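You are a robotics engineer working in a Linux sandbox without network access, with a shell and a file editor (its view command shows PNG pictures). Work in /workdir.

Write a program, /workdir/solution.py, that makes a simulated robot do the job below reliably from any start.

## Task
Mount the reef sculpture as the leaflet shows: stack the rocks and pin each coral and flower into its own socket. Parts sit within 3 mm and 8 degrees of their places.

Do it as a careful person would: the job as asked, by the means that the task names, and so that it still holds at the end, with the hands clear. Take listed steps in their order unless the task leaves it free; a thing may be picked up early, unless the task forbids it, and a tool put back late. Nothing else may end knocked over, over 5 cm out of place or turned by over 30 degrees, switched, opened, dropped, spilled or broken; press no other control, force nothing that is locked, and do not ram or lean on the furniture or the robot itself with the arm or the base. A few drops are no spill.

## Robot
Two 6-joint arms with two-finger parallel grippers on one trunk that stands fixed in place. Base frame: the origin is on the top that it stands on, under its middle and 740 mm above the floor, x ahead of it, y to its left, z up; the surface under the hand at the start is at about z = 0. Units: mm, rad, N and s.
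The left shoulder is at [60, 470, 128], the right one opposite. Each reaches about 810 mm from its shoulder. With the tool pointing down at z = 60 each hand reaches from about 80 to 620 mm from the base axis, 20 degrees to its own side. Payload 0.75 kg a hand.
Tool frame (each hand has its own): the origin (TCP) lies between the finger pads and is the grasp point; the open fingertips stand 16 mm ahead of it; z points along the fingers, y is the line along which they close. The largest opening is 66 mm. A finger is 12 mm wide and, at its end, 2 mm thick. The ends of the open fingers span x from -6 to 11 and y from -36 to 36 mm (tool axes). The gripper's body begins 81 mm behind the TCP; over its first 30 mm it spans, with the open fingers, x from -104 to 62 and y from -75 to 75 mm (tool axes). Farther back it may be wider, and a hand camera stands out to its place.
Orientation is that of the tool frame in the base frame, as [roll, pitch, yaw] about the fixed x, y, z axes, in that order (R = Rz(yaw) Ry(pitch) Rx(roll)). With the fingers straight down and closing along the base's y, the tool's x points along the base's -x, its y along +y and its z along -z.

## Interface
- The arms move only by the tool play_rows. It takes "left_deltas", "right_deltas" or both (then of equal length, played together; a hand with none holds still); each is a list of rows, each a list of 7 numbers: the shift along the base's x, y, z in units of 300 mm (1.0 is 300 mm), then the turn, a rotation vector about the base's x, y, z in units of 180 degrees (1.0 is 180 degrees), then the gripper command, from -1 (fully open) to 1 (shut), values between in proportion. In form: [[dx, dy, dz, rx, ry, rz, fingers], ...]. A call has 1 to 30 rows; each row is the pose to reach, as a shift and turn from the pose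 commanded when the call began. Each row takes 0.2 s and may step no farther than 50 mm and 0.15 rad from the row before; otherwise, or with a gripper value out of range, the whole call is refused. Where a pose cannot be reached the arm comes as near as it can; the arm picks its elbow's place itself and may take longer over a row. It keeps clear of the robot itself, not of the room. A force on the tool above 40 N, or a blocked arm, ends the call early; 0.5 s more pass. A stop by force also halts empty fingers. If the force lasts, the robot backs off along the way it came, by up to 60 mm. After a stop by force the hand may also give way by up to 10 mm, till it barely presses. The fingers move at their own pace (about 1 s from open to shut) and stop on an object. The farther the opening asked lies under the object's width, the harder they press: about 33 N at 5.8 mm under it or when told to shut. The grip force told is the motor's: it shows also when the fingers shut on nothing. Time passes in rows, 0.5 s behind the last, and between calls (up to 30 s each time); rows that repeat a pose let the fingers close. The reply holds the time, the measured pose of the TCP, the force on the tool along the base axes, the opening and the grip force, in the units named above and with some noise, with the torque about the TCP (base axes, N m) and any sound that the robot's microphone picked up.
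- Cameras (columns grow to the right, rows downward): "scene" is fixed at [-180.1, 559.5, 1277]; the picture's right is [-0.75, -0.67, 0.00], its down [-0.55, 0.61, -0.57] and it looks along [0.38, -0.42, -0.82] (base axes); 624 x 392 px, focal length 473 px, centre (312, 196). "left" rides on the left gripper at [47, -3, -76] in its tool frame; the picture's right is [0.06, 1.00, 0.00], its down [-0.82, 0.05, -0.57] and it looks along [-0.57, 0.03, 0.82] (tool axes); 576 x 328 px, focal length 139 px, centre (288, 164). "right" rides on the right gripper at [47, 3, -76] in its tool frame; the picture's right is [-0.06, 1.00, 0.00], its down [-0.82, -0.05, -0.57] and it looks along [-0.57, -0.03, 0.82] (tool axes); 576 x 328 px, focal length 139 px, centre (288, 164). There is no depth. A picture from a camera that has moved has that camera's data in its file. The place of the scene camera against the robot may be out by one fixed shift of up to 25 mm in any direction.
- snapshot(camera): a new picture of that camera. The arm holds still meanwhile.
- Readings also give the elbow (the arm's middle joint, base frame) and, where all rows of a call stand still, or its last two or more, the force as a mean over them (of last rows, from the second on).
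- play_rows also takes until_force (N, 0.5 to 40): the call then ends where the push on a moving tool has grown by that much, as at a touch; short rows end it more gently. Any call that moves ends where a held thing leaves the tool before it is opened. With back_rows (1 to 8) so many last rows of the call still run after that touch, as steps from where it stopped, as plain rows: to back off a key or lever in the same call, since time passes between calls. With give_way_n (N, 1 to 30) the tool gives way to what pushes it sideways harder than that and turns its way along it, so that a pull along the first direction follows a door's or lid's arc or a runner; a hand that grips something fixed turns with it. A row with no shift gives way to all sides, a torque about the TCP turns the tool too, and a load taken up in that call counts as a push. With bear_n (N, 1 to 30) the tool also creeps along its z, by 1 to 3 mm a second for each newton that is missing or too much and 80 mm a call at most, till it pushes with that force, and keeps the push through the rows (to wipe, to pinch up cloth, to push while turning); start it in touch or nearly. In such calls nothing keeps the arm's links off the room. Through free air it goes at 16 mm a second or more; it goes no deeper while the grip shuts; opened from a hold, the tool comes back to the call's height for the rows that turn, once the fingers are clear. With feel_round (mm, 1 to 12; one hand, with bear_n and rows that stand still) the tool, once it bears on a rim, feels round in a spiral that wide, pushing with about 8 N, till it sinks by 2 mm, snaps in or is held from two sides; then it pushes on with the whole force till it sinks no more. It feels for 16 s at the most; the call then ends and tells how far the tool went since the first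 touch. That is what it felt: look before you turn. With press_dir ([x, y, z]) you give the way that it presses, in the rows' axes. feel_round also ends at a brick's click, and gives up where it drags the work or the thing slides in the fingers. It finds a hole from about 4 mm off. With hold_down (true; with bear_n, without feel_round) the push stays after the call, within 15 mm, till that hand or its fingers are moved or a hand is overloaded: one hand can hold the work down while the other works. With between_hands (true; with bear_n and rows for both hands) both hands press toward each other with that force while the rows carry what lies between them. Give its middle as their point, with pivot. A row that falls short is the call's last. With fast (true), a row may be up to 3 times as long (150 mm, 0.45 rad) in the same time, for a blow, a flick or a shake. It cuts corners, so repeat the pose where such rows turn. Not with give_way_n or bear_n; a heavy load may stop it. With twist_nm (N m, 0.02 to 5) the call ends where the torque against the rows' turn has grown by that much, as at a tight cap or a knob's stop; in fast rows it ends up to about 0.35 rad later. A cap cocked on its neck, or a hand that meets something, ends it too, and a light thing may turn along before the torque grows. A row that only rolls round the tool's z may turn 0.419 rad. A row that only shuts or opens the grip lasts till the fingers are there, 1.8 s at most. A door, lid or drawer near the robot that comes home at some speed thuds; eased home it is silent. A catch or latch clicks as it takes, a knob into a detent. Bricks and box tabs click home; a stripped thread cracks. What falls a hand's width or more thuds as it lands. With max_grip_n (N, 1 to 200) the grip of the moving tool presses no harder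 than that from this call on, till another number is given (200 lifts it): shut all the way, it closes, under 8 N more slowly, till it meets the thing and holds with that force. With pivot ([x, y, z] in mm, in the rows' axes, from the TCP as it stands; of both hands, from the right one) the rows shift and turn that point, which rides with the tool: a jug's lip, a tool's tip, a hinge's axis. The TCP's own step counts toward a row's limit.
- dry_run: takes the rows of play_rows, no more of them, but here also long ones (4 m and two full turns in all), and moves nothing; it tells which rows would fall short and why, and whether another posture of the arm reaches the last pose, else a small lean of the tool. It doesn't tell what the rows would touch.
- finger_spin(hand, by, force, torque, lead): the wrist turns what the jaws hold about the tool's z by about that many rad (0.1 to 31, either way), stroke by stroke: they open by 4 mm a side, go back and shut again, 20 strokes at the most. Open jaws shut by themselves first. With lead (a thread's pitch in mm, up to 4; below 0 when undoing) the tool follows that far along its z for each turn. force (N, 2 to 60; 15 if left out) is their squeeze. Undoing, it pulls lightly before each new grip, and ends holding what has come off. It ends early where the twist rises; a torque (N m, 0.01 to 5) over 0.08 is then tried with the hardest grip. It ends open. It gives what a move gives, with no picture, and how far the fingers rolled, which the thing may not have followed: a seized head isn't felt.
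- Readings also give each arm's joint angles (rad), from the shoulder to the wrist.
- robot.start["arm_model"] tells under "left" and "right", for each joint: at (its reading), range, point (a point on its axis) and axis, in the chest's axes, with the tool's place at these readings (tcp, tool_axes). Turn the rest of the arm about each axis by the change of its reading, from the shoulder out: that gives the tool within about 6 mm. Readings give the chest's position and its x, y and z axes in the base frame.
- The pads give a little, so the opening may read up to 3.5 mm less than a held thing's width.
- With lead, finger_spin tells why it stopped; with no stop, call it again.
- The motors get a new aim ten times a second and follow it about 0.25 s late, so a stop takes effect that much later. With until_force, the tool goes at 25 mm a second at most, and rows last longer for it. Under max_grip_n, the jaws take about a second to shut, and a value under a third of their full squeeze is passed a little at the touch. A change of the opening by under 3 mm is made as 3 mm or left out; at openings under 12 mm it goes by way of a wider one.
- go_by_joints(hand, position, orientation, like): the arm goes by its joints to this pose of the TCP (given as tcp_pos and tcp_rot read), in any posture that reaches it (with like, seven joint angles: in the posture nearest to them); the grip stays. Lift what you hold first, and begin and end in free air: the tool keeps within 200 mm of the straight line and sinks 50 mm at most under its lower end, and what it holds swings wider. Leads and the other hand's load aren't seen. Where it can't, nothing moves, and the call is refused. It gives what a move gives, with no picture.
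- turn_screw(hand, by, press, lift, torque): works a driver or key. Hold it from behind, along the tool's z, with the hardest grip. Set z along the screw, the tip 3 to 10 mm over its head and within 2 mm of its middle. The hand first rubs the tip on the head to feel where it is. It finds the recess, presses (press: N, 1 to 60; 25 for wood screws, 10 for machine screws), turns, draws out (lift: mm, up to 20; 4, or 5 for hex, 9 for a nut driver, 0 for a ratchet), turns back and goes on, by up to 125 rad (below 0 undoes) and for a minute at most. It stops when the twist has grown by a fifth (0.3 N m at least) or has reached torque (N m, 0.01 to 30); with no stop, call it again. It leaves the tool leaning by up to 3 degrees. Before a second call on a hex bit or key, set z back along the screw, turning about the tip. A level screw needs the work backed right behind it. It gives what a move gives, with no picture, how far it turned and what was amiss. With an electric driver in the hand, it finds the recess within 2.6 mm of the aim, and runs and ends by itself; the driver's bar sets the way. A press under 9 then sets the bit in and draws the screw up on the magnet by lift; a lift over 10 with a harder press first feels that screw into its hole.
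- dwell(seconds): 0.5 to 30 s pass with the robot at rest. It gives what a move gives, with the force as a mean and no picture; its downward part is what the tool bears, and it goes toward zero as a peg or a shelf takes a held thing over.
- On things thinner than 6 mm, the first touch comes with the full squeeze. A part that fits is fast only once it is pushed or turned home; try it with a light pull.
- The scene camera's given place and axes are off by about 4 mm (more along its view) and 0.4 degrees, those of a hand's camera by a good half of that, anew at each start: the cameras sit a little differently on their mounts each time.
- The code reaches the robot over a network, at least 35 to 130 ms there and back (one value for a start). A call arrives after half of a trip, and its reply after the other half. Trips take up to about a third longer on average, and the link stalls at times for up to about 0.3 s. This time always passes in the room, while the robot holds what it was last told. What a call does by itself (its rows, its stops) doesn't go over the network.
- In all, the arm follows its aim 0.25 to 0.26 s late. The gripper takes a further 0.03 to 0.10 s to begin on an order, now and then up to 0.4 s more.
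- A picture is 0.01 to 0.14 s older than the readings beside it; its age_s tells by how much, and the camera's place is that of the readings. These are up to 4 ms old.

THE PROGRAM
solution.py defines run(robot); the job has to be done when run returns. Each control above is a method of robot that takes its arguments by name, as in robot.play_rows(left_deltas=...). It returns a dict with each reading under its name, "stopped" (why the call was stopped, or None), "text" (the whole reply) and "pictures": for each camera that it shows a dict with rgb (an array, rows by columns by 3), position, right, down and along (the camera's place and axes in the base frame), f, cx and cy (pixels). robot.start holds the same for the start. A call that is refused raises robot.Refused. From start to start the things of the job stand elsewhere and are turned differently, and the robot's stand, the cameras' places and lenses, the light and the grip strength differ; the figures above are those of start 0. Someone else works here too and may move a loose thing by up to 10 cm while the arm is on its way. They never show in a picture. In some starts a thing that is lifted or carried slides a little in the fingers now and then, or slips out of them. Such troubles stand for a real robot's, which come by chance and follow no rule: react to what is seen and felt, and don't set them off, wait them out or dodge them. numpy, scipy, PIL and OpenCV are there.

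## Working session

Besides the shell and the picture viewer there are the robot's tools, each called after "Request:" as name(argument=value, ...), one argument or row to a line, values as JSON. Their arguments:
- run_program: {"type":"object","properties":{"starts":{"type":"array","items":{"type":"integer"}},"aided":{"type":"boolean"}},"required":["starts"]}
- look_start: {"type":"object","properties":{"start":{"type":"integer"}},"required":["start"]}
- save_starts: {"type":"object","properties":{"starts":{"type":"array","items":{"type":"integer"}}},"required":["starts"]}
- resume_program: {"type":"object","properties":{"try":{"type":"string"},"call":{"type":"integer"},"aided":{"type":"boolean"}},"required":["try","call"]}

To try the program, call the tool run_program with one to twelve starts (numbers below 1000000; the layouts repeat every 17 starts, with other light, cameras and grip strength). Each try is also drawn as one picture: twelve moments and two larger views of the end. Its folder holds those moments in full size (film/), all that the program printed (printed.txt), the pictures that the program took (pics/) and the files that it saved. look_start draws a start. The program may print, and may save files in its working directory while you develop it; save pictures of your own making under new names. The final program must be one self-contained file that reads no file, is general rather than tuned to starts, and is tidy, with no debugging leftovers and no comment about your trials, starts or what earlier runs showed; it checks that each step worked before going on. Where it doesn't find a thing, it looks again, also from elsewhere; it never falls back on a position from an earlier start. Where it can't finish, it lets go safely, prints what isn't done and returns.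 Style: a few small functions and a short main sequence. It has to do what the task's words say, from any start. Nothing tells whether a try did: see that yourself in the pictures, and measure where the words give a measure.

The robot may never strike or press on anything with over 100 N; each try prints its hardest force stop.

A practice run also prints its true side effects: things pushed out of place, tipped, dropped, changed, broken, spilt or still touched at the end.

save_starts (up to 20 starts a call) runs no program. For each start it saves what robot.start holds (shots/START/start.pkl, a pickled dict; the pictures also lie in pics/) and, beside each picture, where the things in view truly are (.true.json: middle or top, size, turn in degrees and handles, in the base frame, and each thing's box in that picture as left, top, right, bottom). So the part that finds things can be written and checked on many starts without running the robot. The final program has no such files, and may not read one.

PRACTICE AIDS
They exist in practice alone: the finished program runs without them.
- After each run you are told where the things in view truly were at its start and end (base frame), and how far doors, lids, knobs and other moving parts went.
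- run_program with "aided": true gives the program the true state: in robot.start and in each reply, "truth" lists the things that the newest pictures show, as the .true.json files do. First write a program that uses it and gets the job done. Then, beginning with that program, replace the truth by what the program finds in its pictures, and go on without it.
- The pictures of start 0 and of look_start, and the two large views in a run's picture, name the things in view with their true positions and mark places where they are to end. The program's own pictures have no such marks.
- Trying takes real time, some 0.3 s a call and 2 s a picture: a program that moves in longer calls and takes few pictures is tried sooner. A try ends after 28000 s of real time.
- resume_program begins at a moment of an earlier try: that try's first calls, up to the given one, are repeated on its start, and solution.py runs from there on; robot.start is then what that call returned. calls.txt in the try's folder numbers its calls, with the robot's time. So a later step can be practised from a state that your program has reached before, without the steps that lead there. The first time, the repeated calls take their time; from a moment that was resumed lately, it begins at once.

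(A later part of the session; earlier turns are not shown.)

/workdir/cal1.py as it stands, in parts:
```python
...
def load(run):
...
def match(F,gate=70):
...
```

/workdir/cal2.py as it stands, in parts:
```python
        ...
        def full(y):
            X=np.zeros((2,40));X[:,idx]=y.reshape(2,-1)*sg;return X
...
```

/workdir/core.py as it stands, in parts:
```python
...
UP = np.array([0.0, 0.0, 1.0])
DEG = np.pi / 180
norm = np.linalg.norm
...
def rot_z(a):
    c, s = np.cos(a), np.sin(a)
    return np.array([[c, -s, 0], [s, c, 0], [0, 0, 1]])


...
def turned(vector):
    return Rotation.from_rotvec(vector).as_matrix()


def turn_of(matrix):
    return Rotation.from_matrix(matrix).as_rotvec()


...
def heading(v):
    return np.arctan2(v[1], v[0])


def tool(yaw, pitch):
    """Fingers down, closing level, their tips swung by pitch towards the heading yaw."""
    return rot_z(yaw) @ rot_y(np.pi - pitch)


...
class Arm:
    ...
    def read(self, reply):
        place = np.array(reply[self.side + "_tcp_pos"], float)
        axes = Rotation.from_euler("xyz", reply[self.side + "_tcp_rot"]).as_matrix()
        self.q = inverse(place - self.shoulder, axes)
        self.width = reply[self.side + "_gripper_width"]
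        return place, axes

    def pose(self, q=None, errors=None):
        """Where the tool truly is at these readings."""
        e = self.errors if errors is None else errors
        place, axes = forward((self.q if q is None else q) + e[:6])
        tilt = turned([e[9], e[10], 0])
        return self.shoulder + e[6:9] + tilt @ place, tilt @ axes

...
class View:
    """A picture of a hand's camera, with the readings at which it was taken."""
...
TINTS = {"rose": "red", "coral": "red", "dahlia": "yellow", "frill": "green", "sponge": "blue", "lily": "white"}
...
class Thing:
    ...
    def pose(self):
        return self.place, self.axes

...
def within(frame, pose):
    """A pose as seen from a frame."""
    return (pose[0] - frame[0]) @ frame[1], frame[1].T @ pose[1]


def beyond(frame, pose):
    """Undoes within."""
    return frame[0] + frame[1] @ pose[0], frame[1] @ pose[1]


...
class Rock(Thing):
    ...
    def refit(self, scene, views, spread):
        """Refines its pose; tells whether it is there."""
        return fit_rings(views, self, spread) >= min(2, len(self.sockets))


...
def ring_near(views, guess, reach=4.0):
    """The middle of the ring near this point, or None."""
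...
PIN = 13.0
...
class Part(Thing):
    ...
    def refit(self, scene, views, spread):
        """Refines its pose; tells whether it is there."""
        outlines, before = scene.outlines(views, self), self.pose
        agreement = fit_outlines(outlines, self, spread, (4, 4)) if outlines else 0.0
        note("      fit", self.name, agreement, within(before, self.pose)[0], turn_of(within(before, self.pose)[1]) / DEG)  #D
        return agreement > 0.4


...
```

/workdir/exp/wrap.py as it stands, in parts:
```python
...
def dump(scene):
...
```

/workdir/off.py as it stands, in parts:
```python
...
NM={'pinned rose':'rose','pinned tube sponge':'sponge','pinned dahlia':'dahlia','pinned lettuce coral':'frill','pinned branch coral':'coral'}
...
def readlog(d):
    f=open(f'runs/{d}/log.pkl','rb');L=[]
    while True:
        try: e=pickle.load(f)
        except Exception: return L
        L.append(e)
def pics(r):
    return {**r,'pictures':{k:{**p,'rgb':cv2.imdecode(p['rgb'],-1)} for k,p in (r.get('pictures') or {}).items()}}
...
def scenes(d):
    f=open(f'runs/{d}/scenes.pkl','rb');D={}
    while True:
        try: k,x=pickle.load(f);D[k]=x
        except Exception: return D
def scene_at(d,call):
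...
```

```bash
cd /workdir; cat off.py tj.py seg.sh tb.sh ed.py; ls runs | tail -30
```

```text
import pickle,os,time,sys
from core import *
np.set_printoptions(precision=2,suppress=True,linewidth=170)
def sheet(ims,cols,out='v/a.png',scale=1,interp=cv2.INTER_CUBIC):
    ims=[np.dstack([i]*3) if i.ndim==2 else i for i in ims]
    h=max(i.shape[0] for i in ims);w=max(i.shape[1] for i in ims)
    W=np.zeros((h*((len(ims)+cols-1)//cols),w*cols,3),np.uint8)
    for k,i in enumerate(ims): W[h*(k//cols):h*(k//cols)+i.shape[0],w*(k%cols):w*(k%cols)+i.shape[1]]=np.clip(i,0,255)
    if scale!=1: W=cv2.resize(W,None,fx=scale,fy=scale,interpolation=interp)
    cv2.imwrite(out,W[...,::-1])
class Stub: pass
def survey6(s,fresh=False):
    L=pickle.load(open(f'runs/006_start{s}/log.pkl','rb'));r=Stub();r.start=L[0][1]
    arms=[Arm(r,h) for h in ('left','right')];f=f'v/cal{s}.npy'
    if os.path.exists(f) and not fresh:
        for a,e in zip(arms,np.load(f)): a.errors=e
    V=[View(arms[e[1]=='right'],e[2]['pictures'][e[1]]) for e in L if e[0]=='snap' and e[1]!='scene']
    if not arms[0].errors.any():
        t=time.time();calibrate(arms,V);np.save(f,[a.errors for a in arms]);print('cal',s,time.time()-t)
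        for a in arms: print(a.errors*np.r_[[57.3]*6,1,1,1,57.3,57.3,1,1,1,[57.3]*3])
    truth={}
    for e in L:
        if e[0]=='snap':
            for t in e[2].get('truth') or []: truth[str(t['centre'])]=t
    return arms,V,list(truth.values())
def setgrey(arms,V):
    for a in arms:
        c=[x.sample(grid([350,-40,42],25,5)) for x in V if x.arm is a];a.grey=np.median(np.vstack([k[s] for k,s in c]),0)
NM={'pinned rose':'rose','pinned tube sponge':'sponge','pinned dahlia':'dahlia','pinned lettuce coral':'frill','pinned branch coral':'coral'}
SHIFT={0:(7.5,0,0),2:(1,-3,0),7:(0,0,0),9:(-1,0,0),14:(-1.5,-1,0),15:(-4,0,0)}
def readlog(d):
    f=open(f'runs/{d}/log.pkl','rb');L=[]
    while True:
        try: e=pickle.load(f)
        except Exception: return L
        L.append(e)
def pics(r):
    return {**r,'pictures':{k:{**p,'rgb':cv2.imdecode(p['rgb'],-1)} for k,p in (r.get('pictures') or {}).items()}}
def logviews(d,cal=None):
    L=readlog(d);r=Stub();r.start=pics(L[0][2]);arms=[Arm(r,h) for h in ('left','right')];V={}
    for a,e in zip(arms,np.load(f'runs/{d}/cal.npy') if cal is None else cal): a.errors=e
    for k,(n,kw,rep) in enumerate(L):
        if 'left_tcp_pos' in rep:
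            for a in arms: a.read(rep)
        if n=='snapshot' and kw['camera']!='scene':
            V[k]=View(arms[kw['camera']=='right'],pics(rep)['pictures'][kw['camera']]);V[k].poses=[(*a.pose(),a.width,a.q) for a in arms];V[k].truth=rep.get('truth')
    return arms,V,L
import core
def note(*a): print(*[round(float(x),2) if isinstance(x,(float,np.floating)) else x for x in a])
core.note=note
def scene6(s):
    arms,V,T=survey6(s);r=Stub();r.start=pickle.load(open(f'runs/006_start{s}/log.pkl','rb'))[0][1]
    S=Scene(r);S.arms=arms;core.calibrate=lambda a,v:0;S.locate(V);return S,V,T
def scenes(d):
    f=open(f'runs/{d}/scenes.pkl','rb');D={}
    while True:
        try: k,x=pickle.load(f);D[k]=x
        except Exception: return D
def scene_at(d,call):
    D=scenes(d);x=D[max(k for k in D if k<=call)]
    r=Stub();r.start=pics(pickle.load(open(f'runs/{d}/log.pkl','rb'))[2]);S=Scene(r)
    T=list(S.rocks)+[Part(n,p,a) for n,p,a,m in x['things'][3:]]
    for t,(n,p,a,m) in zip(T,x['things']): t.place,t.axes,t.mounted=p,a,m
    S.parts=T[3:]
    for a,v in zip(S.arms,x['arms']): vars(a).update(v);a.held=None if v['held'] is None else T[v['held']]
    S.seats=[Seat(n,S.rocks[k],p) for n,k,p,t in x['seats']]
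    for s,(n,k,p,t) in zip(S.seats,x['seats']): s.thing=None if t is None else T[t]
    for k,l in x['solids'].items():
        o=[]
        for v in l: s=Solid.__new__(Solid);vars(s).update(v);o.append(s)
        setattr(S,k,o)
    return S
def views_of(d,S,lo,hi):
    V={};keep=[(a.q,a.width) for a in S.arms];f=open(f'runs/{d}/log.pkl','rb')
    for k in range(hi+1):
        try: n,kw,rep=pickle.load(f)
        except Exception: break
        if 'left_tcp_pos' in rep:
            for a in S.arms: a.read(rep)
        if k>=lo and n=='snapshot' and kw['camera']!='scene':
            V[k]=View(S.arms[kw['camera']=='right'],pics(rep)['pictures'][kw['camera']]);V[k].truth=rep.get('truth')
    for a,(q,w) in zip(S.arms,keep): a.q,a.width=q,w
    return V
def crop(v,p,half=30,n=200):
    along=unit(p-v.eye);ac=unit(np.cross(along,UP));dn=np.cross(along,ac)
    t=np.linspace(-half,half,n);P=p+t[None,:,None]*ac+t[:,None,None]*dn
    return v.sample(P)[0]
def ovis(S,v,part,scale=4):
    """picture | shown | drawn of a part in one view"""
    os_=S.outlines([v],part)
    if not os_: return None
    o=os_[0];centre=o.eye+o.frame[:,2]*o.depth
    rgb,seen=v.sample(centre+PATCH@o.frame[:,:2].T)
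    xy=np.linalg.lstsq(AROUND,o.reach,rcond=None)[0].T;ij=np.rint((xy-PATCH[0,0])/1.2).astype(int)
    A=np.zeros((*PATCH.shape[:2],3));A[...,2]=90
    A[ij[:,0],ij[:,1]]=np.c_[o.shown,o.drawn(part.place,part.axes[:,2]),0*o.shown]*255
    t=lambda a:cv2.resize(np.ascontiguousarray(np.swapaxes(a,0,1)).astype(np.float32),None,fx=scale,fy=scale,interpolation=cv2.INTER_CUBIC)
    return np.hstack([t(rgb),t(A)])
def cached6(s):
    f=f'v/scene6_{s}.pkl'
    if not os.path.exists(f):
        S,V,T=scene6(s)
        for a in S.arms: a.robot=None
        pickle.dump((S,V,T),open(f,'wb'))
    return pickle.load(open(f,'rb'))
def first_survey(d):
    f=f'v/fs_{d}.pkl'
    if not os.path.exists(f):
        c=min(scenes(d));S=scene_at(d,c);V=views_of(d,S,0,c)
        for a in S.arms: a.robot=None
        pickle.dump((S,V),open(f,'wb'))
    return pickle.load(open(f,'rb'))
from off import *
d,name,lo,hi=sys.argv[1],sys.argv[2],int(sys.argv[3]),int(sys.argv[4])
S=scene_at(d,lo);a=[a for a in S.arms if a.held][0];f=open(f'runs/{d}/log.pkl','rb');shift=S.base.place*[1,1,0]-[350,round((S.base.place[1]-10)/50)*50+10,0];print('shift',shift)
for k in range(hi+1):
    n,kw,r=pickle.load(f)
    if k>=lo and n=='play_rows':
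        a.read(r);tip=beyond(a.pose(),a.hold)[0]-shift
        T=[t['centre'] for t in r.get('truth') or [] if name in t['name'] and norm(np.array(t['centre'][:2])-tip[:2])<25]
        print(k,len(kw[a.side+'_deltas']),'tip',tip.round(1),'true',T,'F',r[a.side+'_ft_force'])
#!/bin/bash
./show.sh $1 | awk -F'[][]' -v a=$2 -v b=$3 '$2+0>=a && $2+0<=b' | grep -v "${4:- fit }"
#!/bin/bash
for d in runs/$1_start*; do echo "$(basename $d): $(grep -a 'TROUBLE\|Traceback\|Error' $d/out.txt | sed 's/ [0-9]*s\] TROUBLE/]/; s/the //g' | cut -c1-70 | tr '\n' ' ') | heldup $(grep -ac 'held up' $d/out.txt) lays $(grep -ac '\] lay ' $d/out.txt) short $(grep -ac ' short ' $d/out.txt)"; done
def sub(p,*pairs):
    import glob
    p=glob.glob(f'/workdir/src/{p}*')[0];s=open(p).read()
    for a,b in zip(pairs[::2],pairs[1::2]):
        if isinstance(a,tuple):
            i=s.index(a[0]);j=s.index(a[1],i+1) if a[1] else len(s);s=s[:i]+b+s[j:]
        else:
            assert s.count(a)==1,(p,s.count(a),a);s=s.replace(a,b)
    open(p,'w').write(s)
017_start4
018_start3
018_start5
019_start3
019_start6
020_start14
021_start1
021_start10
021_start11
021_start12
021_start13
021_start14
021_start16
021_start3
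021_start4
021_start5
021_start6
021_start8
022_start17
022_start19
022_start20
022_start21
022_start22
022_start24
022_start25
022_start26
022_start27
022_start30
022_start31
022_start32
```

```bash
cd /workdir; export OMP_NUM_THREADS=1 OPENBLAS_NUM_THREADS=1; ./tb.sh 022; grep -an "held up" runs/022_start27/out.txt | head -20
```

```text
022_start17: [121] place of middle rock is not where it was  | heldup 0 lays 1 short 0
022_start19: [122] place of middle rock is not where it was  | heldup 2 lays 1 short 0
022_start20:  | heldup 0 lays 1 short 0
022_start21:  | heldup 0 lays 1 short 0
022_start22:  | heldup 0 lays 1 short 0
022_start24: [124] place of middle rock is not where it was  | heldup 2 lays 1 short 0
022_start25:  | heldup 0 lays 1 short 0
022_start26:  | heldup 7 lays 1 short 0
022_start27: [346] frill does not go in [999] fingers do not get to sponge  | heldup 21 lays 3 short 0
022_start30:  | heldup 0 lays 2 short 0
022_start31:  | heldup 1 lays 3 short 0
022_start32:  | heldup 3 lays 1 short 0
38:[132 190s]       held up [ 0.7 -1.8 10.6]
94:[256 389s]       held up [0.4 0.  9.5]
99:[269 405s]       held up [0.6 0.7 9.1]
104:[282 421s]       held up [0.4 0.4 8.8]
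109:[295 438s]       held up [0.6 0.2 9.1]
114:[306 452s]       held up [0.5 0.8 9.5]
119:[319 468s]       held up [ 0.2 -0.1  8.9]
124:[331 483s]       held up [ 0.5 -0.1  8.7]
129:[344 499s]       held up [0.5 0.1 9. ]
140:[409 585s]       held up [ 1.6  0.3 10. ]
145:[419 596s]       held up [ 1.7  0.9 10.4]
150:[431 612s]       held up [1.8 1.6 9.9]
155:[442 627s]       held up [ 1.8  1.8 10.2]
160:[451 637s]       held up [ 1.4  1.3 10.4]
165:[460 648s]       held up [ 1.7  1.3 10.1]
190:[508 727s]       held up [ 2.5  1.9 11.8]
195:[517 738s]       held up [ 1.8  2.1 11.5]
200:[526 749s]       held up [ 2.6  2.4 11.3]
205:[537 762s]       held up [ 2.7  2.1 10.8]
276:[674 999s]       held up [ 2.4  2.3 13.6]
```

```bash
cd /workdir; sed -n 72,175p runs/022_start27/out.txt | cut -c1-170
```

```text
[216 323s]       ring False None
[218 326s]       over (0, 0) [-0.4  0.7 18.3]
[222 332s]       in [1.8 0.6 1.1]
[226 338s]       fit rose 0.91 [-1.1  0.2  0.5] [ 0.1  1.8 -0. ]
[226 338s] seated rose True [-0.2  0.2  0.5]
[226 338s] ===== frill base [ 85.6 -34.3 -13. ]
[232 350s]     frill [(np.float64(0.79), 0), (np.float64(0.68), 64), (np.float64(0.65), 64), (np.float64(0.65), 64)]
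[232 350s] examined frill True [ 472.  -414.4    6.8] 0 -54
[232 350s] grip frill right score 8.14 pick 7.19 hold 30.0 46.0
[234 356s]       fit frill 0.82 [-0.1  0.3  0. ] [ 0.  0. -0.]
[234 356s]       fit frill 0.91 [-0.1  0.5 -0. ] [-0. -0.  0.]
[240 364s]       at grip [ 0.7 -0.4 -0. ]
[244 369s]       fit frill 0.92 [ 2.  -0.6 -1. ] [-0.9 -0.8 -0. ]
[244 369s]       hold [ 1.7 -1.2 -1. ] [ 0.8 -0.8 -0.4] 32.1
[244 369s] seat plan 5.39 (np.float64(2.443460952792061), 0.0)
[246 376s]       fit frill 0.93 [ 1.3  0.7 -1.8] [ 0.  -1.6  0. ]
[246 376s]       hold [-1.4  0.3 -1.8] [-0.1 -1.6 -0. ] 32.1
[246 376s]       ring True [-0.   0.1  0. ]
[250 380s]       fit frill 0.93 [ 1.  -0.2 -0.4] [-0.4 -0.9  0. ]
[250 380s]       hold [-0.7  0.8 -0.4] [ 0.3 -0.9 -0.2] 32.1
[250 380s]       ring True [-0.3 -0.2 -0. ]
[252 382s]       over (0, 0) [ 0.5 -0.2 16.6]
[256 389s]       held up [0.4 0.  9.5]
[261 394s]       fit frill 0.94 [ 0.4  0.  -0.4] [-0.2 -0.1  0. ]
[261 394s]       hold [-0.3  0.2 -0.4] [ 0.2 -0.1 -0.1] 32.1
[261 394s]       ring True [-0.2  0.1  0. ]
[265 399s]       over (0, 0) [ 0.6  0.1 15.5]
[269 405s]       held up [0.6 0.7 9.1]
[274 410s]       fit frill 0.94 [ 0.1 -0.1 -0.1] [-0.3  0.2 -0. ]
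[274 410s]       hold [-0.   0.1 -0.1] [ 0.3  0.2 -0.1] 32.1
[274 410s]       ring True [-0.1 -0.4 -0. ]
[278 414s]       over (2.5, 0) [ 0.5 -0.5 14.1]
[282 421s]       held up [0.4 0.4 8.8]
[287 426s]       fit frill 0.94 [-0.9 -0.2  0.2] [-0.4  1.5 -0. ]
[287 426s]       hold [ 0.8 -0.4  0.2] [ 0.4  1.5 -0.1] 31.9
[287 426s]       ring False None
[291 431s]       over (-2.5, 0) [ 0.7 -0.2 14.1]
[295 438s]       held up [0.6 0.2 9.1]
[300 442s]       fit frill 0.94 [-0.8 -0.1  0.1] [-0.2  1.7 -0. ]
[300 442s]       hold [ 0.7 -0.4  0.1] [ 0.3  1.7 -0.1] 31.9
[300 442s]       ring False None
[302 445s]       over (0, 2.5) [-0.2 -0.6 15. ]
[306 452s]       held up [0.5 0.8 9.5]
[311 457s]       fit frill 0.94 [ 1.2  0.1 -0.3] [ 0.  -1.5  0. ]
[311 457s]       hold [-1.   0.7 -0.3] [-0.1 -1.5 -0. ] 31.9
[311 457s]       ring True [-0.4  0.   0. ]
[315 461s]       over (0, -2.5) [ 0.1 -0.3 10.6]
[319 468s]       held up [ 0.2 -0.1  8.9]
[324 473s]       fit frill 0.95 [ 0.1 -0.1 -0.1] [-0.1 -0.2  0. ]
[324 473s]       hold [-0.1  0.1 -0.1] [ 0.1 -0.2 -0.1] 31.9
[324 473s]       ring True [-0.1  0.1  0. ]
[327 476s]       over (4.5, 0) [ 0.6 -0.6 16.8]
[331 483s]       held up [ 0.5 -0.1  8.7]
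[336 488s]       fit frill 0.95 [-0.7 -0.   0. ] [-0.   1.2 -0. ]
[336 488s]       hold [ 0.5 -0.4  0. ] [0.1 1.2 0. ] 31.9
[336 488s]       ring True [ 0.7 -0.9  0. ]
[340 492s]       over (-4.5, 0) [ 0.3 -0.7 12.3]
[344 499s]       held up [0.5 0.1 9. ]
[346 502s] TROUBLE the frill does not go in
[397 563s] base [0.26] [351.4 -39.1  41.8] [0.1 0.1 0.2] 9
[397 563s] seat plan 5.42 (np.float64(2.2689280275926285), 0.0)
[400 574s]       fit frill 0.96 [-0.   0.1  0.4] [ 0.3 -0.3  0. ]
[400 574s]       hold [-0.1 -0.1  0.4] [-0.3 -0.3  0.1] 31.6
[400 574s]       ring True [-0.5  0.6  0. ]
[404 578s]       fit frill 0.95 [0.2 0.  0.1] [ 0.  -0.4  0. ]
[404 578s]       hold [-0.2  0.2  0.1] [-0.  -0.4  0. ] 31.6
[404 578s]       ring True [-0.2  0.1  0. ]
[407 582s]       over (0, 0) [ 0.3  0.5 16. ]
[409 585s]       held up [ 1.6  0.3 10. ]
[414 590s]       fit frill 0.95 [-1.  -0.1  0.3] [-0.1  1.5 -0. ]
[414 590s]       hold [ 0.7 -0.7  0.3] [0.1 1.5 0. ] 31.6
[414 590s]       ring False None
[417 593s]       over (0, 0) [ 0.5 -0.7 15. ]
[419 596s]       held up [ 1.7  0.9 10.4]
[424 601s]       fit frill 0.94 [ 0.9  0.1 -0.3] [ 0.2 -1.1 -0. ]
[424 601s]       hold [-0.7  0.6 -0.3] [-0.2 -1.1  0.1] 31.6
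[424 601s]       ring True [-0.4  0.1 -0. ]
[427 605s]       over (2.5, 0) [ 0.2 -0.3 15.2]
[431 612s]       held up [1.8 1.6 9.9]
[436 617s]       fit frill 0.94 [-0.6  0.   0.1] [0.1 1.  0. ]
[436 617s]       hold [ 0.4 -0.5  0.1] [-0.   1.   0.1] 31.6
[436 617s]       ring True [-0.1 -0.  -0. ]
[438 619s]       over (-2.5, 0) [-0.  -0.2 17.4]
[442 627s]       held up [ 1.8  1.8 10.2]
[447 631s]       fit frill 0.94 [-0.6 -0.   0.2] [-0.  1. -0.]
[447 631s]       hold [ 0.4 -0.5  0.2] [0. 1. 0.] 31.6
[447 631s]       ring True [-0.3 -0.1  0. ]
[449 634s]       over (0, 2.5) [ 0.5 -0.5 14.8]
[451 637s]       held up [ 1.4  1.3 10.4]
[456 642s]       fit frill 0.94 [ 0.6  0.1 -0.1] [ 0.1 -0.7  0. ]
[456 642s]       hold [-0.4  0.4 -0.1] [-0.1 -0.7  0. ] 31.6
[456 642s]       ring True [-0.2  0.1 -0. ]
[458 645s]       over (0, -2.5) [ 0.3 -0.1 18. ]
[460 648s]       held up [ 1.7  1.3 10.1]
[464 652s]       fit frill 0.94 [-0.4  0.   0.1] [ 0.1  0.7 -0. ]
[464 652s]       hold [ 0.3 -0.3  0.1] [-0.1  0.7  0.1] 31.6
[464 652s]       ring False None
[466 654s]       over (4.5, 0) [ 0.4  0.6 16.2]
[468 658s]       in [-0.5  0.6  0.7]
[477 675s]       fit frill 0.88 [ 0.8 -1.5  0.3] [-1.3 -1.2 -0. ]
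[477 675s] seated frill True [ 0.3 -0.9  0.3]
[477 675s] ===== coral base [ 52.9 -90.  -13. ]
[483 687s]     coral [(np.float64(0.69), 0), (np.float64(0.4), 66), (np.float64(0.39), 66), (np.float64(0.39), 66)]
[483 687s] examined coral True [ 487.3 -544.6    0.1] 0 -56
```

```bash
cd /workdir; export OMP_NUM_THREADS=1 OPENBLAS_NUM_THREADS=1; cat > tk.py <<'E'
from off import *
d,name,lo,hi=sys.argv[1],sys.argv[2],int(sys.argv[3]),int(sys.argv[4])
D=scenes(d)
S=scene_at(d,hi);a=[a for a in S.arms if a.held][0];f=open(f'runs/{d}/log.pkl','rb');print('base',S.base.place)
for k in sorted(D):
    if lo<=k<=hi:
        x=D[k]['arms'][S.arms.index(a)]
        if x['held'] is not None: print('hold at',k,x['hold'][0],x['hold'][1][:,2])
for k in range(hi+1):
    n,kw,r=pickle.load(f)
    if k>=lo and 'left_tcp_pos' in r:
        a.read(r);p=a.pose()
        T=[t for t in r.get('truth') or [] if name in t['name'] and norm(np.array(t['centre'])-p[0])<45]
        if T: print(k,n[:4],'tcp',p[0].round(1),'true',T[0]['centre'],'diff',(T[0]['centre']-p[0]).round(1),'in tool',((T[0]['centre']-p[0])@p[1]).round(1),T[0].get('size'),T[0].get('turn'),'F',r[a.side+'_ft_force'])
E
python3 tk.py 022_start27 lettuce 234 270
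```

```text
base [351.44 -39.19  42.02]
hold at 244 [18.27 -0.66 39.51] [-0.49  0.02 -0.87]
237 play tcp [ 470.4 -412.    69.5] true [470.0, -415.0, 27.0] diff [ -0.4  -3.  -42.5] in tool [20.4 -2.9 37.4] [34.0, 34.0, 39.0] None F [0.7, 0.5, 1.7]
238 play tcp [ 470.3 -411.8   59.7] true [470.0, -415.0, 27.0] diff [ -0.3  -3.2 -32.7] in tool [15.4 -3.1 28.9] [34.0, 34.0, 39.0] None F [1.1, -0.3, 2.8]
239 play tcp [ 470.8 -411.8   53. ] true [470.0, -415.0, 27.0] diff [ -0.8  -3.2 -26. ] in tool [12.6 -3.4 22.7] [34.0, 34.0, 39.0] None F [0.6, -0.1, 1.8]
240 play tcp [ 470.3 -413.2   49.4] true [470.0, -415.0, 27.0] diff [ -0.3  -1.8 -22.4] in tool [10.9 -1.8 19.5] [34.0, 34.0, 39.0] None F [1.3, 0.1, 2.2]
241 play tcp [ 470.1 -413.3   49.2] true [470.0, -415.0, 27.0] diff [ -0.1  -1.7 -22.2] in tool [10.7 -1.7 19.4] [34.0, 34.0, 39.0] None F [1.3, 0.0, 2.8]
242 play tcp [ 469.  -414.6   64.5] true [469.0, -417.0, 42.0] diff [  0.   -2.4 -22.5] in tool [10.5 -2.3 20. ] [34.0, 34.0, 39.0] None F [-1.1, 0.0, -4.2]
243 play tcp [ 469.  -414.6   83.5] true [469.0, -417.0, 61.0] diff [ -0.   -2.4 -22.5] in tool [10.5 -2.2 19.9] [34.0, 34.0, 39.0] None F [-0.5, 0.1, -3.3]
245 play tcp [439.  -78.4 121. ] true [438.0, -80.0, 98.0] diff [ -1.   -1.6 -23. ] in tool [11.4  1.4 20. ] [34.0, 34.0, 39.0] None F [-9.5, -5.7, -1.6]
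247 play tcp [440.9 -75.1 109.9] true [440.0, -77.0, 87.0] diff [ -0.9  -1.9 -22.9] in tool [11.1  1.5 20.1] [34.0, 34.0, 39.0] None F [-5.0, -4.9, -0.7]
248 play tcp [441.  -74.3 106. ] true [440.0, -76.0, 83.0] diff [ -1.   -1.7 -23. ] in tool [11.   1.4 20.3] [34.0, 34.0, 39.0] None F [7.8, 6.6, 1.9]
249 play tcp [440.2 -75.2 101.1] true [439.0, -77.0, 78.0] diff [ -1.2  -1.8 -23.1] in tool [11.   1.5 20.4] [34.0, 34.0, 39.0] None F [9.9, 7.5, 0.6]
251 play tcp [440.6 -77.   92.2] true [440.0, -79.0, 69.0] diff [ -0.6  -2.  -23.2] in tool [11.1  1.2 20.4] [34.0, 34.0, 39.0] None F [8.8, 5.7, -0.5]
252 play tcp [440.8 -75.4  91.4] true [440.0, -77.0, 69.0] diff [ -0.8  -1.6 -22.4] in tool [10.4  1.1 19.9] [34.0, 34.0, 39.0] None F [6.5, 3.2, 1.1]
253 play tcp [440.6 -75.9  84.3] true [440.0, -78.0, 62.0] diff [ -0.6  -2.1 -22.3] in tool [10.7  1.4 19.6] [34.0, 34.0, 39.0] None F [1.1, 0.4, 5.5]
254 play tcp [440.9 -75.7  84.2] true [440.0, -77.0, 62.0] diff [ -0.9  -1.3 -22.2] in tool [10.1  1.  19.8] [34.0, 34.0, 39.0] None F [5.1, 1.8, 11.2]
255 play tcp [440.8 -75.5  84.2] true [440.0, -77.0, 62.0] diff [ -0.8  -1.5 -22.2] in tool [10.3  1.2 19.7] [34.0, 34.0, 39.0] None F [5.7, 2.2, 10.6]
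256 play tcp [440.6 -75.2  84.3] true [440.0, -77.0, 62.0] diff [ -0.6  -1.8 -22.3] in tool [10.6  1.5 19.6] [34.0, 34.0, 39.0] None F [4.1, -0.4, 14.7]
258 play tcp [441.  -76.1 113.7] true [440.0, -78.0, 91.0] diff [ -1.   -1.9 -22.7] in tool [10.6  1.3 20.2] [34.0, 34.0, 39.0] None F [-9.6, -6.7, -1.8]
259 play tcp [440.1 -76.2 105.4] true [440.0, -78.0, 83.0] diff [ -0.1  -1.8 -22.4] in tool [11.   0.8 19.6] [34.0, 34.0, 39.0] None F [9.1, 7.4, -0.2]
260 play tcp [440.6 -75.7 104.8] true [440.0, -78.0, 82.0] diff [ -0.6  -2.3 -22.8] in tool [11.1  1.5 20. ] [34.0, 34.0, 39.0] None F [-8.3, -7.2, -2.0]
262 play tcp [439.8 -76.7  95.6] true [439.0, -79.0, 73.0] diff [ -0.8  -2.3 -22.6] in tool [10.9  1.3 19.9] [34.0, 34.0, 39.0] None F [-8.1, -5.8, -0.7]
263 play tcp [440.5 -76.3  94.2] true [440.0, -78.0, 71.0] diff [ -0.5  -1.7 -23.2] in tool [11.   0.7 20.5] [34.0, 34.0, 39.0] None F [-8.2, -6.1, -0.7]
264 play tcp [441.7 -74.4  92.6] true [441.0, -76.0, 70.0] diff [ -0.7  -1.6 -22.6] in tool [10.5  1.  20.1] [34.0, 34.0, 39.0] None F [8.2, 6.4, 0.2]
265 play tcp [441.2 -74.9  90.6] true [441.0, -77.0, 68.0] diff [ -0.2  -2.1 -22.6] in tool [11.1  1.  19.8] [34.0, 34.0, 39.0] None F [9.3, 6.7, -0.2]
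266 play tcp [440.9 -74.6  84.3] true [440.0, -77.0, 62.0] diff [ -0.9  -2.4 -22.3] in tool [10.7  1.8 19.6] [34.0, 34.0, 39.0] None F [8.0, 4.9, 4.3]
267 play tcp [441.  -74.7  84.3] true [440.0, -77.0, 62.0] diff [ -1.   -2.3 -22.3] in tool [10.6  1.9 19.7] [34.0, 34.0, 39.0] None F [-6.3, -4.9, 6.7]
268 play tcp [441.1 -74.5  84.2] true [440.0, -76.0, 62.0] diff [ -1.1  -1.5 -22.2] in tool [10.1  1.3 19.8] [34.0, 34.0, 39.0] None F [-7.3, -6.2, 9.2]
269 play tcp [441.2 -74.3  84.2] true [441.0, -76.0, 62.0] diff [ -0.2  -1.7 -22.2] in tool [10.8  1.  19.4] [34.0, 34.0, 39.0] None F [3.3, 0.0, 15.7]
```

```bash
cd /workdir; export OMP_NUM_THREADS=1 OPENBLAS_NUM_THREADS=1; nproc; cat > ep.py <<'E'
# episodes: from the look after the pick to the last look before the first lowering
from off import *
import re,glob
from multiprocessing import Pool
def nums(s): return [np.array(x.split(),float) for x in re.findall(r'\[([-\d. e]+)\]',s)]
def one(d):
    D=scenes(d);keys=sorted(D);lines=[(int(m.group(1)),m.group(2)) for l in open(f'runs/{d}/out.txt',errors='ignore') if (m:=re.match(r'\[(\d+) \d+s\] (.*)',l))]
    L=readlog(d);out=[]
    for c,c2 in zip(keys,keys[1:]):
        S=scene_at(d,c);full=[a for a in S.arms if a.held]
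        if not full or not isinstance(full[0].held,Part): continue
        a=full[0];H=[t for k,t in lines if k==c and t.strip().startswith('hold [')]
        ends=[k for k,t in lines if c<k<=c2 and t.strip().startswith('over')]
        if not H or not ends or L[c][0]!='snapshot': continue
        res=[t.strip()[:7] for k,t in lines if c<k<=c2 and t.strip().startswith(('held up','in ['))]
        V=[]
        for k in range(c,ends[0]):
            n,kw,rep=L[k]
            if 'left_tcp_pos' in rep: a.read(rep)
            if n=='snapshot' and kw['camera']==a.side:
                v=View(a,pics(rep)['pictures'][a.side]);v.truth=rep.get('truth');v.call=k;V.append(v)
        hold=a.hold
        for t in H[::-1]:
            sh,tu=nums(t)[:2];hold=(hold[0]-sh@V[0].tool[1],turned(-tu*DEG)@hold[1])
        tip=beyond(V[-1].tool,a.hold)[0]
        seat=min((s for s in S.seats[2:] if s.name==a.held.name),key=lambda s:norm(s.pose[0][:2]-tip[:2]))
        T={}
        for k in range(c,ends[0]+1):
            for t in L[k][2].get('truth') or []:
                if 'pinned' not in t['name']: T[t['name']]=t
        for b in S.arms: b.robot=None
        out.append(dict(run=d,call=c,S=S,arm=a,V=V,hold0=hold,seat=seat,res=res,T=T))
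    pickle.dump(out,open(f'v/ep_{d}.pkl','wb'));return d,len(out)
if __name__=='__main__':
    ds=[os.path.basename(p) for r in sys.argv[1:] for p in glob.glob(f'runs/{r}_start*')]
    print(Pool(4).map(one,ds))
E
time python3 ep.py 021 022; python3 -c "
from off import *
E=pickle.load(open('v/ep_022_start27.pkl','rb'));print(E[0]['T'])"; df -h /workdir | tail -1
```

```text
1
[('021_start14', 17), ('021_start16', 16), ('021_start5', 16), ('021_start11', 17), ('021_start10', 16), ('021_start12', 17), ('021_start6', 17), ('021_start1', 16), ('021_start13', 15), ('021_start3', 17), ('021_start4', 18), ('021_start8', 17), ('022_start17', 17), ('022_start32', 17), ('022_start24', 17), ('022_start27', 17), ('022_start21', 17), ('022_start19', 17), ('022_start20', 17), ('022_start26', 17), ('022_start25', 17), ('022_start31', 17), ('022_start30', 17), ('022_start22', 17)]
{'reef base': {'name': 'reef base', 'centre': [350.0, -40.0, 27.0], 'size': [272.0, 226.0, 54.0], 'yaw': -90.0, 'tilt': 0, 'foot_top_z': [0.0, 54.0]}, 'middle rock': {'name': 'middle rock', 'centre': [350.0, -40.0, 68.0], 'size': [156.0, 124.0, 51.0], 'yaw': -89.0, 'tilt': 0, 'foot_top_z': [42.0, 93.0]}, 'peak rock': {'name': 'peak rock', 'centre': [350.0, -41.0, 94.0], 'size': [54.0, 54.0, 37.0], 'yaw': -89.0, 'tilt': 0, 'foot_top_z': [75.0, 112.0]}}
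/dev/vda        252G   12G   70G  14% /
real	0m21.753s
user	0m36.856s
sys	0m4.447s
```

```bash
cd /workdir; export OMP_NUM_THREADS=1 OPENBLAS_NUM_THREADS=1; cat > ev.py <<'E'
from off import *
import glob,core
from multiprocessing import Pool
core.note=lambda *a:0
RN={'base':'reef base','middle rock':'middle rock','peak rock':'peak rock'}
def truecentre(v,name,near):
    T=[np.array(t['centre']) for t in v.truth or [] if NM.get(t['name'])==name and norm(np.array(t['centre'])-near)<30]
    return T[0] if T else None
def chk(S,a,v,spread,anchor=None):
    thing=a.held
    sp=np.kron(np.eye(2),rot_z(heading(v.tool[1][:,1])))*spread
    if anchor is not None: a.hold=anchor
    for _ in range(8):
        thing.pose=before=beyond(v.tool,a.hold)
        if not thing.refit(S,[v],sp): return
        a.hold=within(v.tool,thing.pose)
        if norm(turn_of(thing.axes@before[1].T))<2.5*DEG: return
VAR={'none':None,'now':([0.7,1.2,4,.05,.02,.02],0),'tight':([0.7,0.05,4,.05,.02,.02],0),'anch':([0.7,1.2,4,.05,.02,.02],1),'t.3':([0.7,0.3,4,.05,.02,.02],0),'t.3anch':([0.7,0.3,4,.05,.02,.02],1)}
def one(f):
    R=[]
    for e in pickle.load(open(f,'rb')):
        S,a,V,seat=e['S'],e['arm'],e['V'],e['seat'];p=a.held;v=V[-1]
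        tc=truecentre(v,p.name,v.tool[0]);T=e['T'].get(RN[seat.rock.name])
        if tc is None or T is None: continue
        so=seat.pose[0]+PIN*UP;ring=ring_near([v],so,5.0)
        ts=np.r_[T['centre'][:2],so[2]]+(so-seat.rock.place)*[1,1,0]
        if ring is None: ring=so
        r=dict(run=e['run'],call=e['call'],name=p.name,res=e['res'],lean=np.degrees(np.arctan2(-a.hold[1][0,2],-a.hold[1][2,2])),up=beyond(V[0].tool,e['hold0'])[1][2,2])
        t0=truecentre(V[0],p.name,V[0].tool[0]);r['slide']=np.nan*UP if t0 is None else within(v.tool,(tc,np.eye(3)))[0]-within(V[0].tool,(t0,np.eye(3)))[0]
        F=rot_z(heading(-v.tool[1][:,0]))
        for n,var in VAR.items():
            a.hold=e['hold0']
            if var:
                for x in V: chk(S,a,x,var[0],(e['hold0'][0]-0*UP,e['hold0'][1]) if var[1] else None)
            c=beyond(v.tool,a.hold);c=c[0]+c[1][:,2]*p.height/2
            r[n]=((c-ring)-(tc-ts))@F
        R.append(r)
    return R
if __name__=='__main__':
    R=sum(Pool(4).map(one,sorted(glob.glob('v/ep_02*.pkl'))),[]);pickle.dump(R,open('v/ev.pkl','wb'))
    for name in TINTS:
        Q=[r for r in R if r['name']==name]
        if Q:
            print(name,len(Q))
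            for n in VAR:
                X=np.array([r[n] for r in Q]);print('  ',n.ljust(8),'mean',X.mean(0),'sd',X.std(0),'p90',np.percentile(abs(X),90,axis=0),'max',abs(X).max(0))
E
time python3 ev.py
```

```text
rose 72
   none     mean [-0.7  -0.07  0.3 ] sd [1.14 1.04 1.1 ] p90 [2.02 1.69 1.36] max [4.23 2.5  5.17]
   now      mean [-0.05 -0.2  -0.1 ] sd [1.19 0.81 1.07] p90 [1.89 1.33 1.83] max [3.52 2.78 3.25]
   tight    mean [-0.51 -0.2   0.17] sd [1.39 0.82 1.09] p90 [2.18 1.37 1.8 ] max [6.66 2.79 4.14]
   anch     mean [-0.26 -0.25 -0.01] sd [0.94 0.79 0.84] p90 [1.61 1.49 1.38] max [2.39 2.44 2.6 ]
   t.3      mean [-0.47 -0.2   0.15] sd [1.23 0.81 1.  ] p90 [1.88 1.36 1.62] max [5.82 2.76 3.57]
   t.3anch  mean [-0.44 -0.25  0.09] sd [1.11 0.81 0.99] p90 [1.85 1.51 1.52] max [3.12 2.73 3.82]
coral 70
   none     mean [-0.61  0.16  0.32] sd [1.04 0.79 1.11] p90 [1.69 1.26 1.38] max [4.45 2.58 5.98]
   now      mean [ 0.79 -0.03 -1.21] sd [0.9  0.73 0.93] p90 [1.98 1.27 2.13] max [3.25 1.81 3.29]
   tight    mean [-0.06 -0.03 -0.4 ] sd [1.17 0.74 1.04] p90 [1.53 1.24 1.6 ] max [5.33 1.95 3.43]
   anch     mean [ 0.15  0.   -0.62] sd [0.92 0.73 0.85] p90 [1.46 1.22 1.5 ] max [3.38 1.73 2.99]
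   t.3      mean [ 0.02 -0.03 -0.48] sd [1.16 0.73 1.03] p90 [1.5  1.25 1.63] max [5.21 1.93 3.41]
   t.3anch  mean [-0.16  0.   -0.33] sd [0.97 0.73 0.88] p90 [1.45 1.22 1.35] max [3.4  1.75 2.84]
dahlia 60
   none     mean [-0.64 -0.02 -0.  ] sd [0.99 0.86 1.23] p90 [1.89 1.38 1.07] max [3.78 1.91 5.09]
   now      mean [ 0.14 -0.01 -0.57] sd [1.28 0.67 0.87] p90 [2.14 1.14 1.84] max [3.81 1.52 2.71]
   tight    mean [-0.29 -0.   -0.27] sd [1.3  0.66 0.94] p90 [1.83 1.11 1.46] max [4.88 1.54 2.85]
   anch     mean [-0.06 -0.   -0.41] sd [0.99 0.69 0.75] p90 [1.45 1.21 1.34] max [3.22 1.63 2.73]
   t.3      mean [-0.26 -0.01 -0.29] sd [1.21 0.66 0.87] p90 [1.9  1.11 1.43] max [4.28 1.53 2.78]
   t.3anch  mean [-0.32  0.   -0.19] sd [0.98 0.69 0.8 ] p90 [1.52 1.21 1.24] max [3.39 1.61 2.9 ]
frill 70
   none     mean [-0.39  0.04 -0.26] sd [1.22 0.92 1.13] p90 [1.73 1.41 1.56] max [5.98 2.55 4.2 ]
   now      mean [ 0.51  0.05 -1.15] sd [1.23 0.78 1.8 ] p90 [1.88 1.32 2.53] max [ 6.03  2.38 11.77]
   tight    mean [-0.09  0.07 -0.61] sd [1.22 0.79 1.77] p90 [1.9  1.29 2.24] max [ 4.51  2.53 11.08]
   anch     mean [ 0.19  0.04 -0.97] sd [0.94 0.73 0.91] p90 [1.51 1.21 2.14] max [2.83 2.06 3.5 ]
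   t.3      mean [ 0.    0.07 -0.68] sd [1.16 0.79 1.74] p90 [1.85 1.29 2.21] max [ 4.67  2.53 11.16]
   t.3anch  mean [-0.02  0.05 -0.77] sd [1.04 0.73 1.01] p90 [1.64 1.21 2.07] max [4.34 2.06 3.74]
sponge 51
   none     mean [-0.08  0.48 -0.08] sd [1.42 0.99 1.24] p90 [2.51 1.62 1.28] max [4.08 2.7  5.19]
   now      mean [ 1.08  0.25 -1.86] sd [1.33 0.84 1.29] p90 [2.99 1.32 3.56] max [4.1  2.38 5.07]
   tight    mean [ 0.51  0.25 -1.39] sd [1.08 0.84 1.3 ] p90 [1.94 1.33 3.38] max [3.83 2.4  5.17]
   anch     mean [ 0.53  0.32 -1.24] sd [1.35 0.83 1.21] p90 [2.63 1.48 2.77] max [4.5  2.38 4.46]
   t.3      mean [ 0.6   0.25 -1.47] sd [1.07 0.84 1.3 ] p90 [1.92 1.33 3.39] max [3.84 2.38 5.45]
   t.3anch  mean [ 0.48  0.31 -1.21] sd [1.24 0.83 1.19] p90 [2.38 1.48 2.92] max [4.09 2.36 4.37]
real	0m49.000s
user	1m35.157s
sys	0m0.556s
```

```bash
cd /workdir; export OMP_NUM_THREADS=1 OPENBLAS_NUM_THREADS=1; cat > ev2.py <<'E'
from off import *
R=pickle.load(open('v/ev.pkl','rb'))
np.set_printoptions(precision=1)
print(len(R))
for r in R:
    if r['res'] and r['res'][0].startswith('held') or norm(r['now'][:2])>3 or norm(r['anch'][:2])>2.8:
        print(r['run'],r['call'],r['name'].ljust(6),'lean',round(r['lean']),'up',round(r['up'],2),'misses',sum(x.startswith('held') for x in r['res']),'now',r['now'],'anch',r['anch'],'slide',r['slide'])
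E
python3 ev2.py
```

```text
323
021_start1 232 frill  lean 28 up 1.0 misses 2 now [ 0.9 -0.2 -2.5] anch [ 0.  -0.2 -1.7] slide [-5.1  6.6  2.3]
021_start1 287 coral  lean 36 up 1.0 misses 2 now [ 1.   0.3 -2.5] anch [-0.1  0.3 -1.3] slide [-3.   4.1  1.6]
021_start10 451 frill  lean 35 up 1.0 misses 2 now [ 2.9  0.2 -3.1] anch [ 1.4  0.2 -2.1] slide [-1.3  2.4  1.2]
021_start10 1035 rose   lean 35 up 1.0 misses 1 now [ 0.5 -0.2 -0.3] anch [ 0.5 -0.3 -0.3] slide [ 0.3  0.1 -0.1]
021_start12 724 rose   lean 30 up 1.0 misses 1 now [-1.  -0.7 -0.1] anch [-1.2 -0.4  0.1] slide [ 0.1  5.4 -1.1]
021_start13 331 sponge lean 37 up 1.0 misses 1 now [ 3.8 -0.5 -4.1] anch [ 4.1 -0.4 -4.5] slide [-5.8  3.7  4.4]
021_start14 439 sponge lean 51 up -0.01 misses 0 now [ 3.   0.5 -3. ] anch [ 2.6  0.7 -2.6] slide [-2.2 -3.9  1.6]
021_start16 571 coral  lean 30 up 1.0 misses 0 now [ 3.3 -0.7 -3.1] anch [ 2.6 -0.7 -2.5] slide [-3.6  6.   1.8]
021_start16 607 dahlia lean 29 up 1.0 misses 0 now [-2.1  1.5 -0.5] anch [-2.7  1.6 -0. ] slide [-1.3 -2.2 -0.7]
021_start16 744 frill  lean 42 up 1.0 misses 0 now [-6.   2.4 11.8] anch [ 1.5  0.6 -1.5] slide [-9.2  0.5  7.9]
021_start3 230 rose   lean 44 up 0.01 misses 8 now [ 0.2 -0.3 -0.8] anch [ 1.6 -1.5 -1.7] slide [-0.8 -4.4  3. ]
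021_start3 394 frill  lean 22 up 1.0 misses 1 now [ 1.9  0.1 -2.2] anch [ 1.6  0.  -1.9] slide [ 1.  -1.2 -0.1]
021_start3 439 coral  lean 36 up 1.0 misses 0 now [-2.3 -0.4  2. ] anch [-3.4 -0.3  3. ] slide [-0.3  6.4  0.6]
021_start3 474 sponge lean 36 up 1.0 misses 6 now [ 4.1  1.4 -3.6] anch [ 4.5  1.5 -3.9] slide [-1.6 -7.5  2. ]
021_start3 824 dahlia lean 29 up 1.0 misses 0 now [-3.2 -0.  -0.8] anch [-3.2 -0.2 -0.8] slide [ 0.6 -0.6 -0.4]
021_start4 502 rose   lean -15 up 1.0 misses 8 now [-1.9 -0.6  3.2] anch [-0.9  0.1  1. ] slide [2.  5.3 1.1]
021_start4 1204 frill  lean 33 up 1.0 misses 0 now [-1.3 -1.4 -0.3] anch [-2.7 -1.3  0.7] slide [ 2.7  0.2 -1.9]
021_start5 225 rose   lean 37 up 0.52 misses 2 now [ 1.6  0.4 -1.1] anch [-0.1  0.3  0.1] slide [ 3.9 -1.3 -0.5]
021_start5 525 frill  lean -14 up 0.45 misses 3 now [-0.4  0.2  1.2] anch [-0.3 -0.5  1.2] slide [ 1.2 -3.6  1.4]
021_start6 424 sponge lean 37 up 1.0 misses 0 now [ 4.1  0.  -3.7] anch [ 2.7  0.  -2.6] slide [ 2.9 -0.4 -2.1]
021_start8 465 sponge lean 1 up 1.0 misses 1 now [ 0.8 -0.2  0.7] anch [ 2.3 -0.4  0.2] slide [-4.2 -3.1  0.4]
022_start19 283 rose   lean 11 up 0.54 misses 2 now [-0.5 -2.8 -1.1] anch [ 0.8 -2.4 -2.6] slide [-5.8  4.6 -2.7]
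022_start19 478 dahlia lean 20 up 1.0 misses 0 now [ 2.7  1.5 -1.9] anch [ 1.8  1.4 -0.9] slide [ 9.4  9.2 -4. ]
022_start21 672 sponge lean 34 up 1.0 misses 0 now [-2.   2.4  0.3] anch [-2.8  2.4  1. ] slide [-0.7 -1.3  0.9]
022_start22 326 sponge lean 35 up 1.0 misses 0 now [ 3.4  0.7 -3.4] anch [ 2.   0.7 -2.2] slide [ 1.2  4.6 -0.6]
022_start22 727 rose   lean 37 up 1.0 misses 0 now [-3.3 -0.1  1.9] anch [-2.  -0.   0.9] slide [-1.3  4.8  1.3]
022_start24 287 frill  lean 29 up 1.0 misses 2 now [ 3.5 -1.  -4.1] anch [ 2.8 -1.1 -3.5] slide [ 3.   4.2 -0.5]
022_start26 227 frill  lean 35 up 1.0 misses 6 now [ 2.1  0.8 -3.2] anch [ 1.5  0.9 -2.8] slide [ 4.3 -0.4 -3.7]
022_start26 672 dahlia lean 36 up 0.52 misses 0 now [ 3.7  1.  -2.7] anch [ 1.9  0.9 -1.4] slide [2.1 1.  0.3]
022_start27 244 frill  lean 29 up 1.0 misses 8 now [ 3.1  0.  -3.9] anch [ 2.6 -0.  -3.5] slide [-1.4  4.1  1.2]
022_start27 497 coral  lean 37 up 1.0 misses 4 now [ 1.1 -0.5 -2.1] anch [ 0.8 -0.4 -1.8] slide [-0.5  5.   0.4]
022_start27 663 dahlia lean 46 up -0.0 misses 2 now [ 3.8 -0.6 -1.5] anch [ 1.3 -0.5 -0.6] slide [ 0.1  0.9 -1.1]
022_start27 967 rose   lean 39 up 1.0 misses 0 now [ 3.5  0.1 -2. ] anch [ 2.1  0.  -0.6] slide [ 2.6  2.1 -1.7]
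022_start31 433 sponge lean 42 up 0.37 misses 1 now [ 0.1 -0.4 -1.7] anch [-0.6 -0.1 -1.3] slide [-1.7 -3.2  0.8]
022_start32 204 rose   lean 20 up 1.0 misses 1 now [-0.9 -1.7  1.7] anch [-0.5 -1.3  1.2] slide [-5.7 -0.4  2.8]
022_start32 258 frill  lean 36 up 1.0 misses 2 now [ 0.8  0.9 -1.5] anch [ 0.5  0.9 -1.3] slide [  2.4 -10.1  -2.6]
022_start32 363 sponge lean 36 up 1.0 misses 0 now [ 3.3  1.3 -2.2] anch [ 1.6  1.3 -0.9] slide [ 2.6  1.3 -1.8]
```

```bash
cd /workdir; export OMP_NUM_THREADS=1 OPENBLAS_NUM_THREADS=1; cat > ev3.py <<'E'
from off import *
import re
R=pickle.load(open('v/ev.pkl','rb'))
np.set_printoptions(precision=1)
for r in R:
    if r['res'] and r['res'][0].startswith('held'):
        lines=[(int(m.group(1)),m.group(2).strip()) for l in open(f"runs/{r['run']}/out.txt",errors='ignore') if (m:=re.match(r'\[(\d+) \d+s\] (.*)',l))]
        H=[t for k,t in lines if k>r['call'] and t.startswith(('held up','in ['))][:len(r['res'])]
        print(r['run'],r['call'],r['name'].ljust(6),'lean',round(r['lean']),'now',r['now'],' '.join(re.sub(r' +',' ',h.replace('held up ','')) for h in H))
E
python3 ev3.py
```

```text
021_start1 232 frill  lean 28 now [ 0.9 -0.2 -2.5] [ 1.1 -0.3 11.4] [ 0.6 -0.1 11.8] in [-1.4 0.2 -0.7]
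021_start1 287 coral  lean 36 now [ 1.   0.3 -2.5] [ 2.8 2. 11.3] [ 1.8 1.9 11.2] in [-2.1 1.2 0.6]
021_start10 451 frill  lean 35 now [ 2.9  0.2 -3.1] [0.5 0.6 9.1] [1.9 0.7 9. ] in [-0.1 2.1 -3.4]
021_start10 1035 rose   lean 35 now [ 0.5 -0.2 -0.3] [ 0. 2.8 12.1] in [ 1.3 -0. -0.6]
021_start12 724 rose   lean 30 now [-1.  -0.7 -0.1] [ 1.1 1.7 11. ] in [-0.4 -0. 0.6]
021_start13 331 sponge lean 37 now [ 3.8 -0.5 -4.1] [ 2.4 -2.4 8.5] in [ 0.8 -2.3 -2.4]
021_start3 230 rose   lean 44 now [ 0.2 -0.3 -0.8] [ 0.9 -0. 12.1] [ 0. -0. 11.5] [ 0.2 -0.2 12.1] [ 0.6 0.2 12.3] [ 0.9 -1. 12.1] [ 0.5 -0.3 11.3] [ 0.9 0.3 11.8] [ 0.1 0.1 11.3]
021_start3 394 frill  lean 22 now [ 1.9  0.1 -2.2] [ 1.5 3.3 11.7] in [ 1.7 -0.2 -0.7]
021_start3 474 sponge lean 36 now [ 4.1  1.4 -3.6] [ 3.2 -3.9 9.1] [ 2.7 -3.5 8.9] [ 2.7 -4. 8.6] [ 3.3 -3. 9.4] [ 3.3 -3.3 9.8] [ 3.7 -4.5 9.2] in [ 0.7 -2.4 -1.9]
021_start4 502 rose   lean -15 now [-1.9 -0.6  3.2] [ 0.5 0.9 16.2] [ 0.4 1.1 16. ] [ 0.6 0.9 16.6] [ 0.2 0.2 16.7] [ 0.6 1.5 17.1] [ 0.8 0.6 17.4] [ 0.8 0.1 17.4] [ 0.7 1.4 17.2]
021_start5 225 rose   lean 37 now [ 1.6  0.4 -1.1] [ 1.4 -0. 11.7] [ 0.5 -0.8 11.2] in [-0.9 -0. -0.5]
021_start5 525 frill  lean -14 now [-0.4  0.2  1.2] [ 2.7 -0.9 13.6] [ 4.1 -0.7 13.8] [ 5.6 -1.9 12.2] in [ 4.7 1.1 -0.3]
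021_start8 465 sponge lean 1 now [ 0.8 -0.2  0.7] [ 1. -2.1 12.9] in [1.3 1.3 0.6]
022_start19 283 rose   lean 11 now [-0.5 -2.8 -1.1] [-0.1 0.7 12.2] [ 1. 1.2 11.5] in [ 0.2 -1.1 1.1]
022_start24 287 frill  lean 29 now [ 3.5 -1.  -4.1] [0.8 0.9 8.6] [-0. -0.4 8.1] in [-1.7 0.6 -2.1]
022_start26 227 frill  lean 35 now [ 2.1  0.8 -3.2] [ 0.9 -0.3 10. ] [1.6 1.1 9.3] [0.5 0.8 9.1] [1.3 0.7 9.2] [0.8 1.1 8.7] [1.4 0.5 8.8] in [-1. 0.6 -3.2]
022_start27 244 frill  lean 29 now [ 3.1  0.  -3.9] [0.4 0. 9.5] [0.6 0.7 9.1] [0.4 0.4 8.8] [0.6 0.2 9.1] [0.5 0.8 9.5] [ 0.2 -0.1 8.9] [ 0.5 -0.1 8.7] [0.5 0.1 9. ]
022_start27 497 coral  lean 37 now [ 1.1 -0.5 -2.1] [ 2.5 1.9 11.8] [ 1.8 2.1 11.5] [ 2.6 2.4 11.3] [ 2.7 2.1 10.8] in [ 1.1 3.3 -1.2]
022_start27 663 dahlia lean 46 now [ 3.8 -0.6 -1.5] [ 2.4 2.3 13.6] [ 1.9 2.3 13.6] in [-0.5 0.7 0.9]
022_start31 433 sponge lean 42 now [ 0.1 -0.4 -1.7] [ 1. 3.6 11.3] in [ 1.4 -0.2 0.9]
022_start32 204 rose   lean 20 now [-0.9 -1.7  1.7] [ 0.6 1. 12.2] in [-0.1 -0.6 -3.6]
022_start32 258 frill  lean 36 now [ 0.8  0.9 -1.5] [ 2.4 0.3 12.1] [ 0.6 0.3 12.2] in [-0.1 -0.8 -0.3]
```

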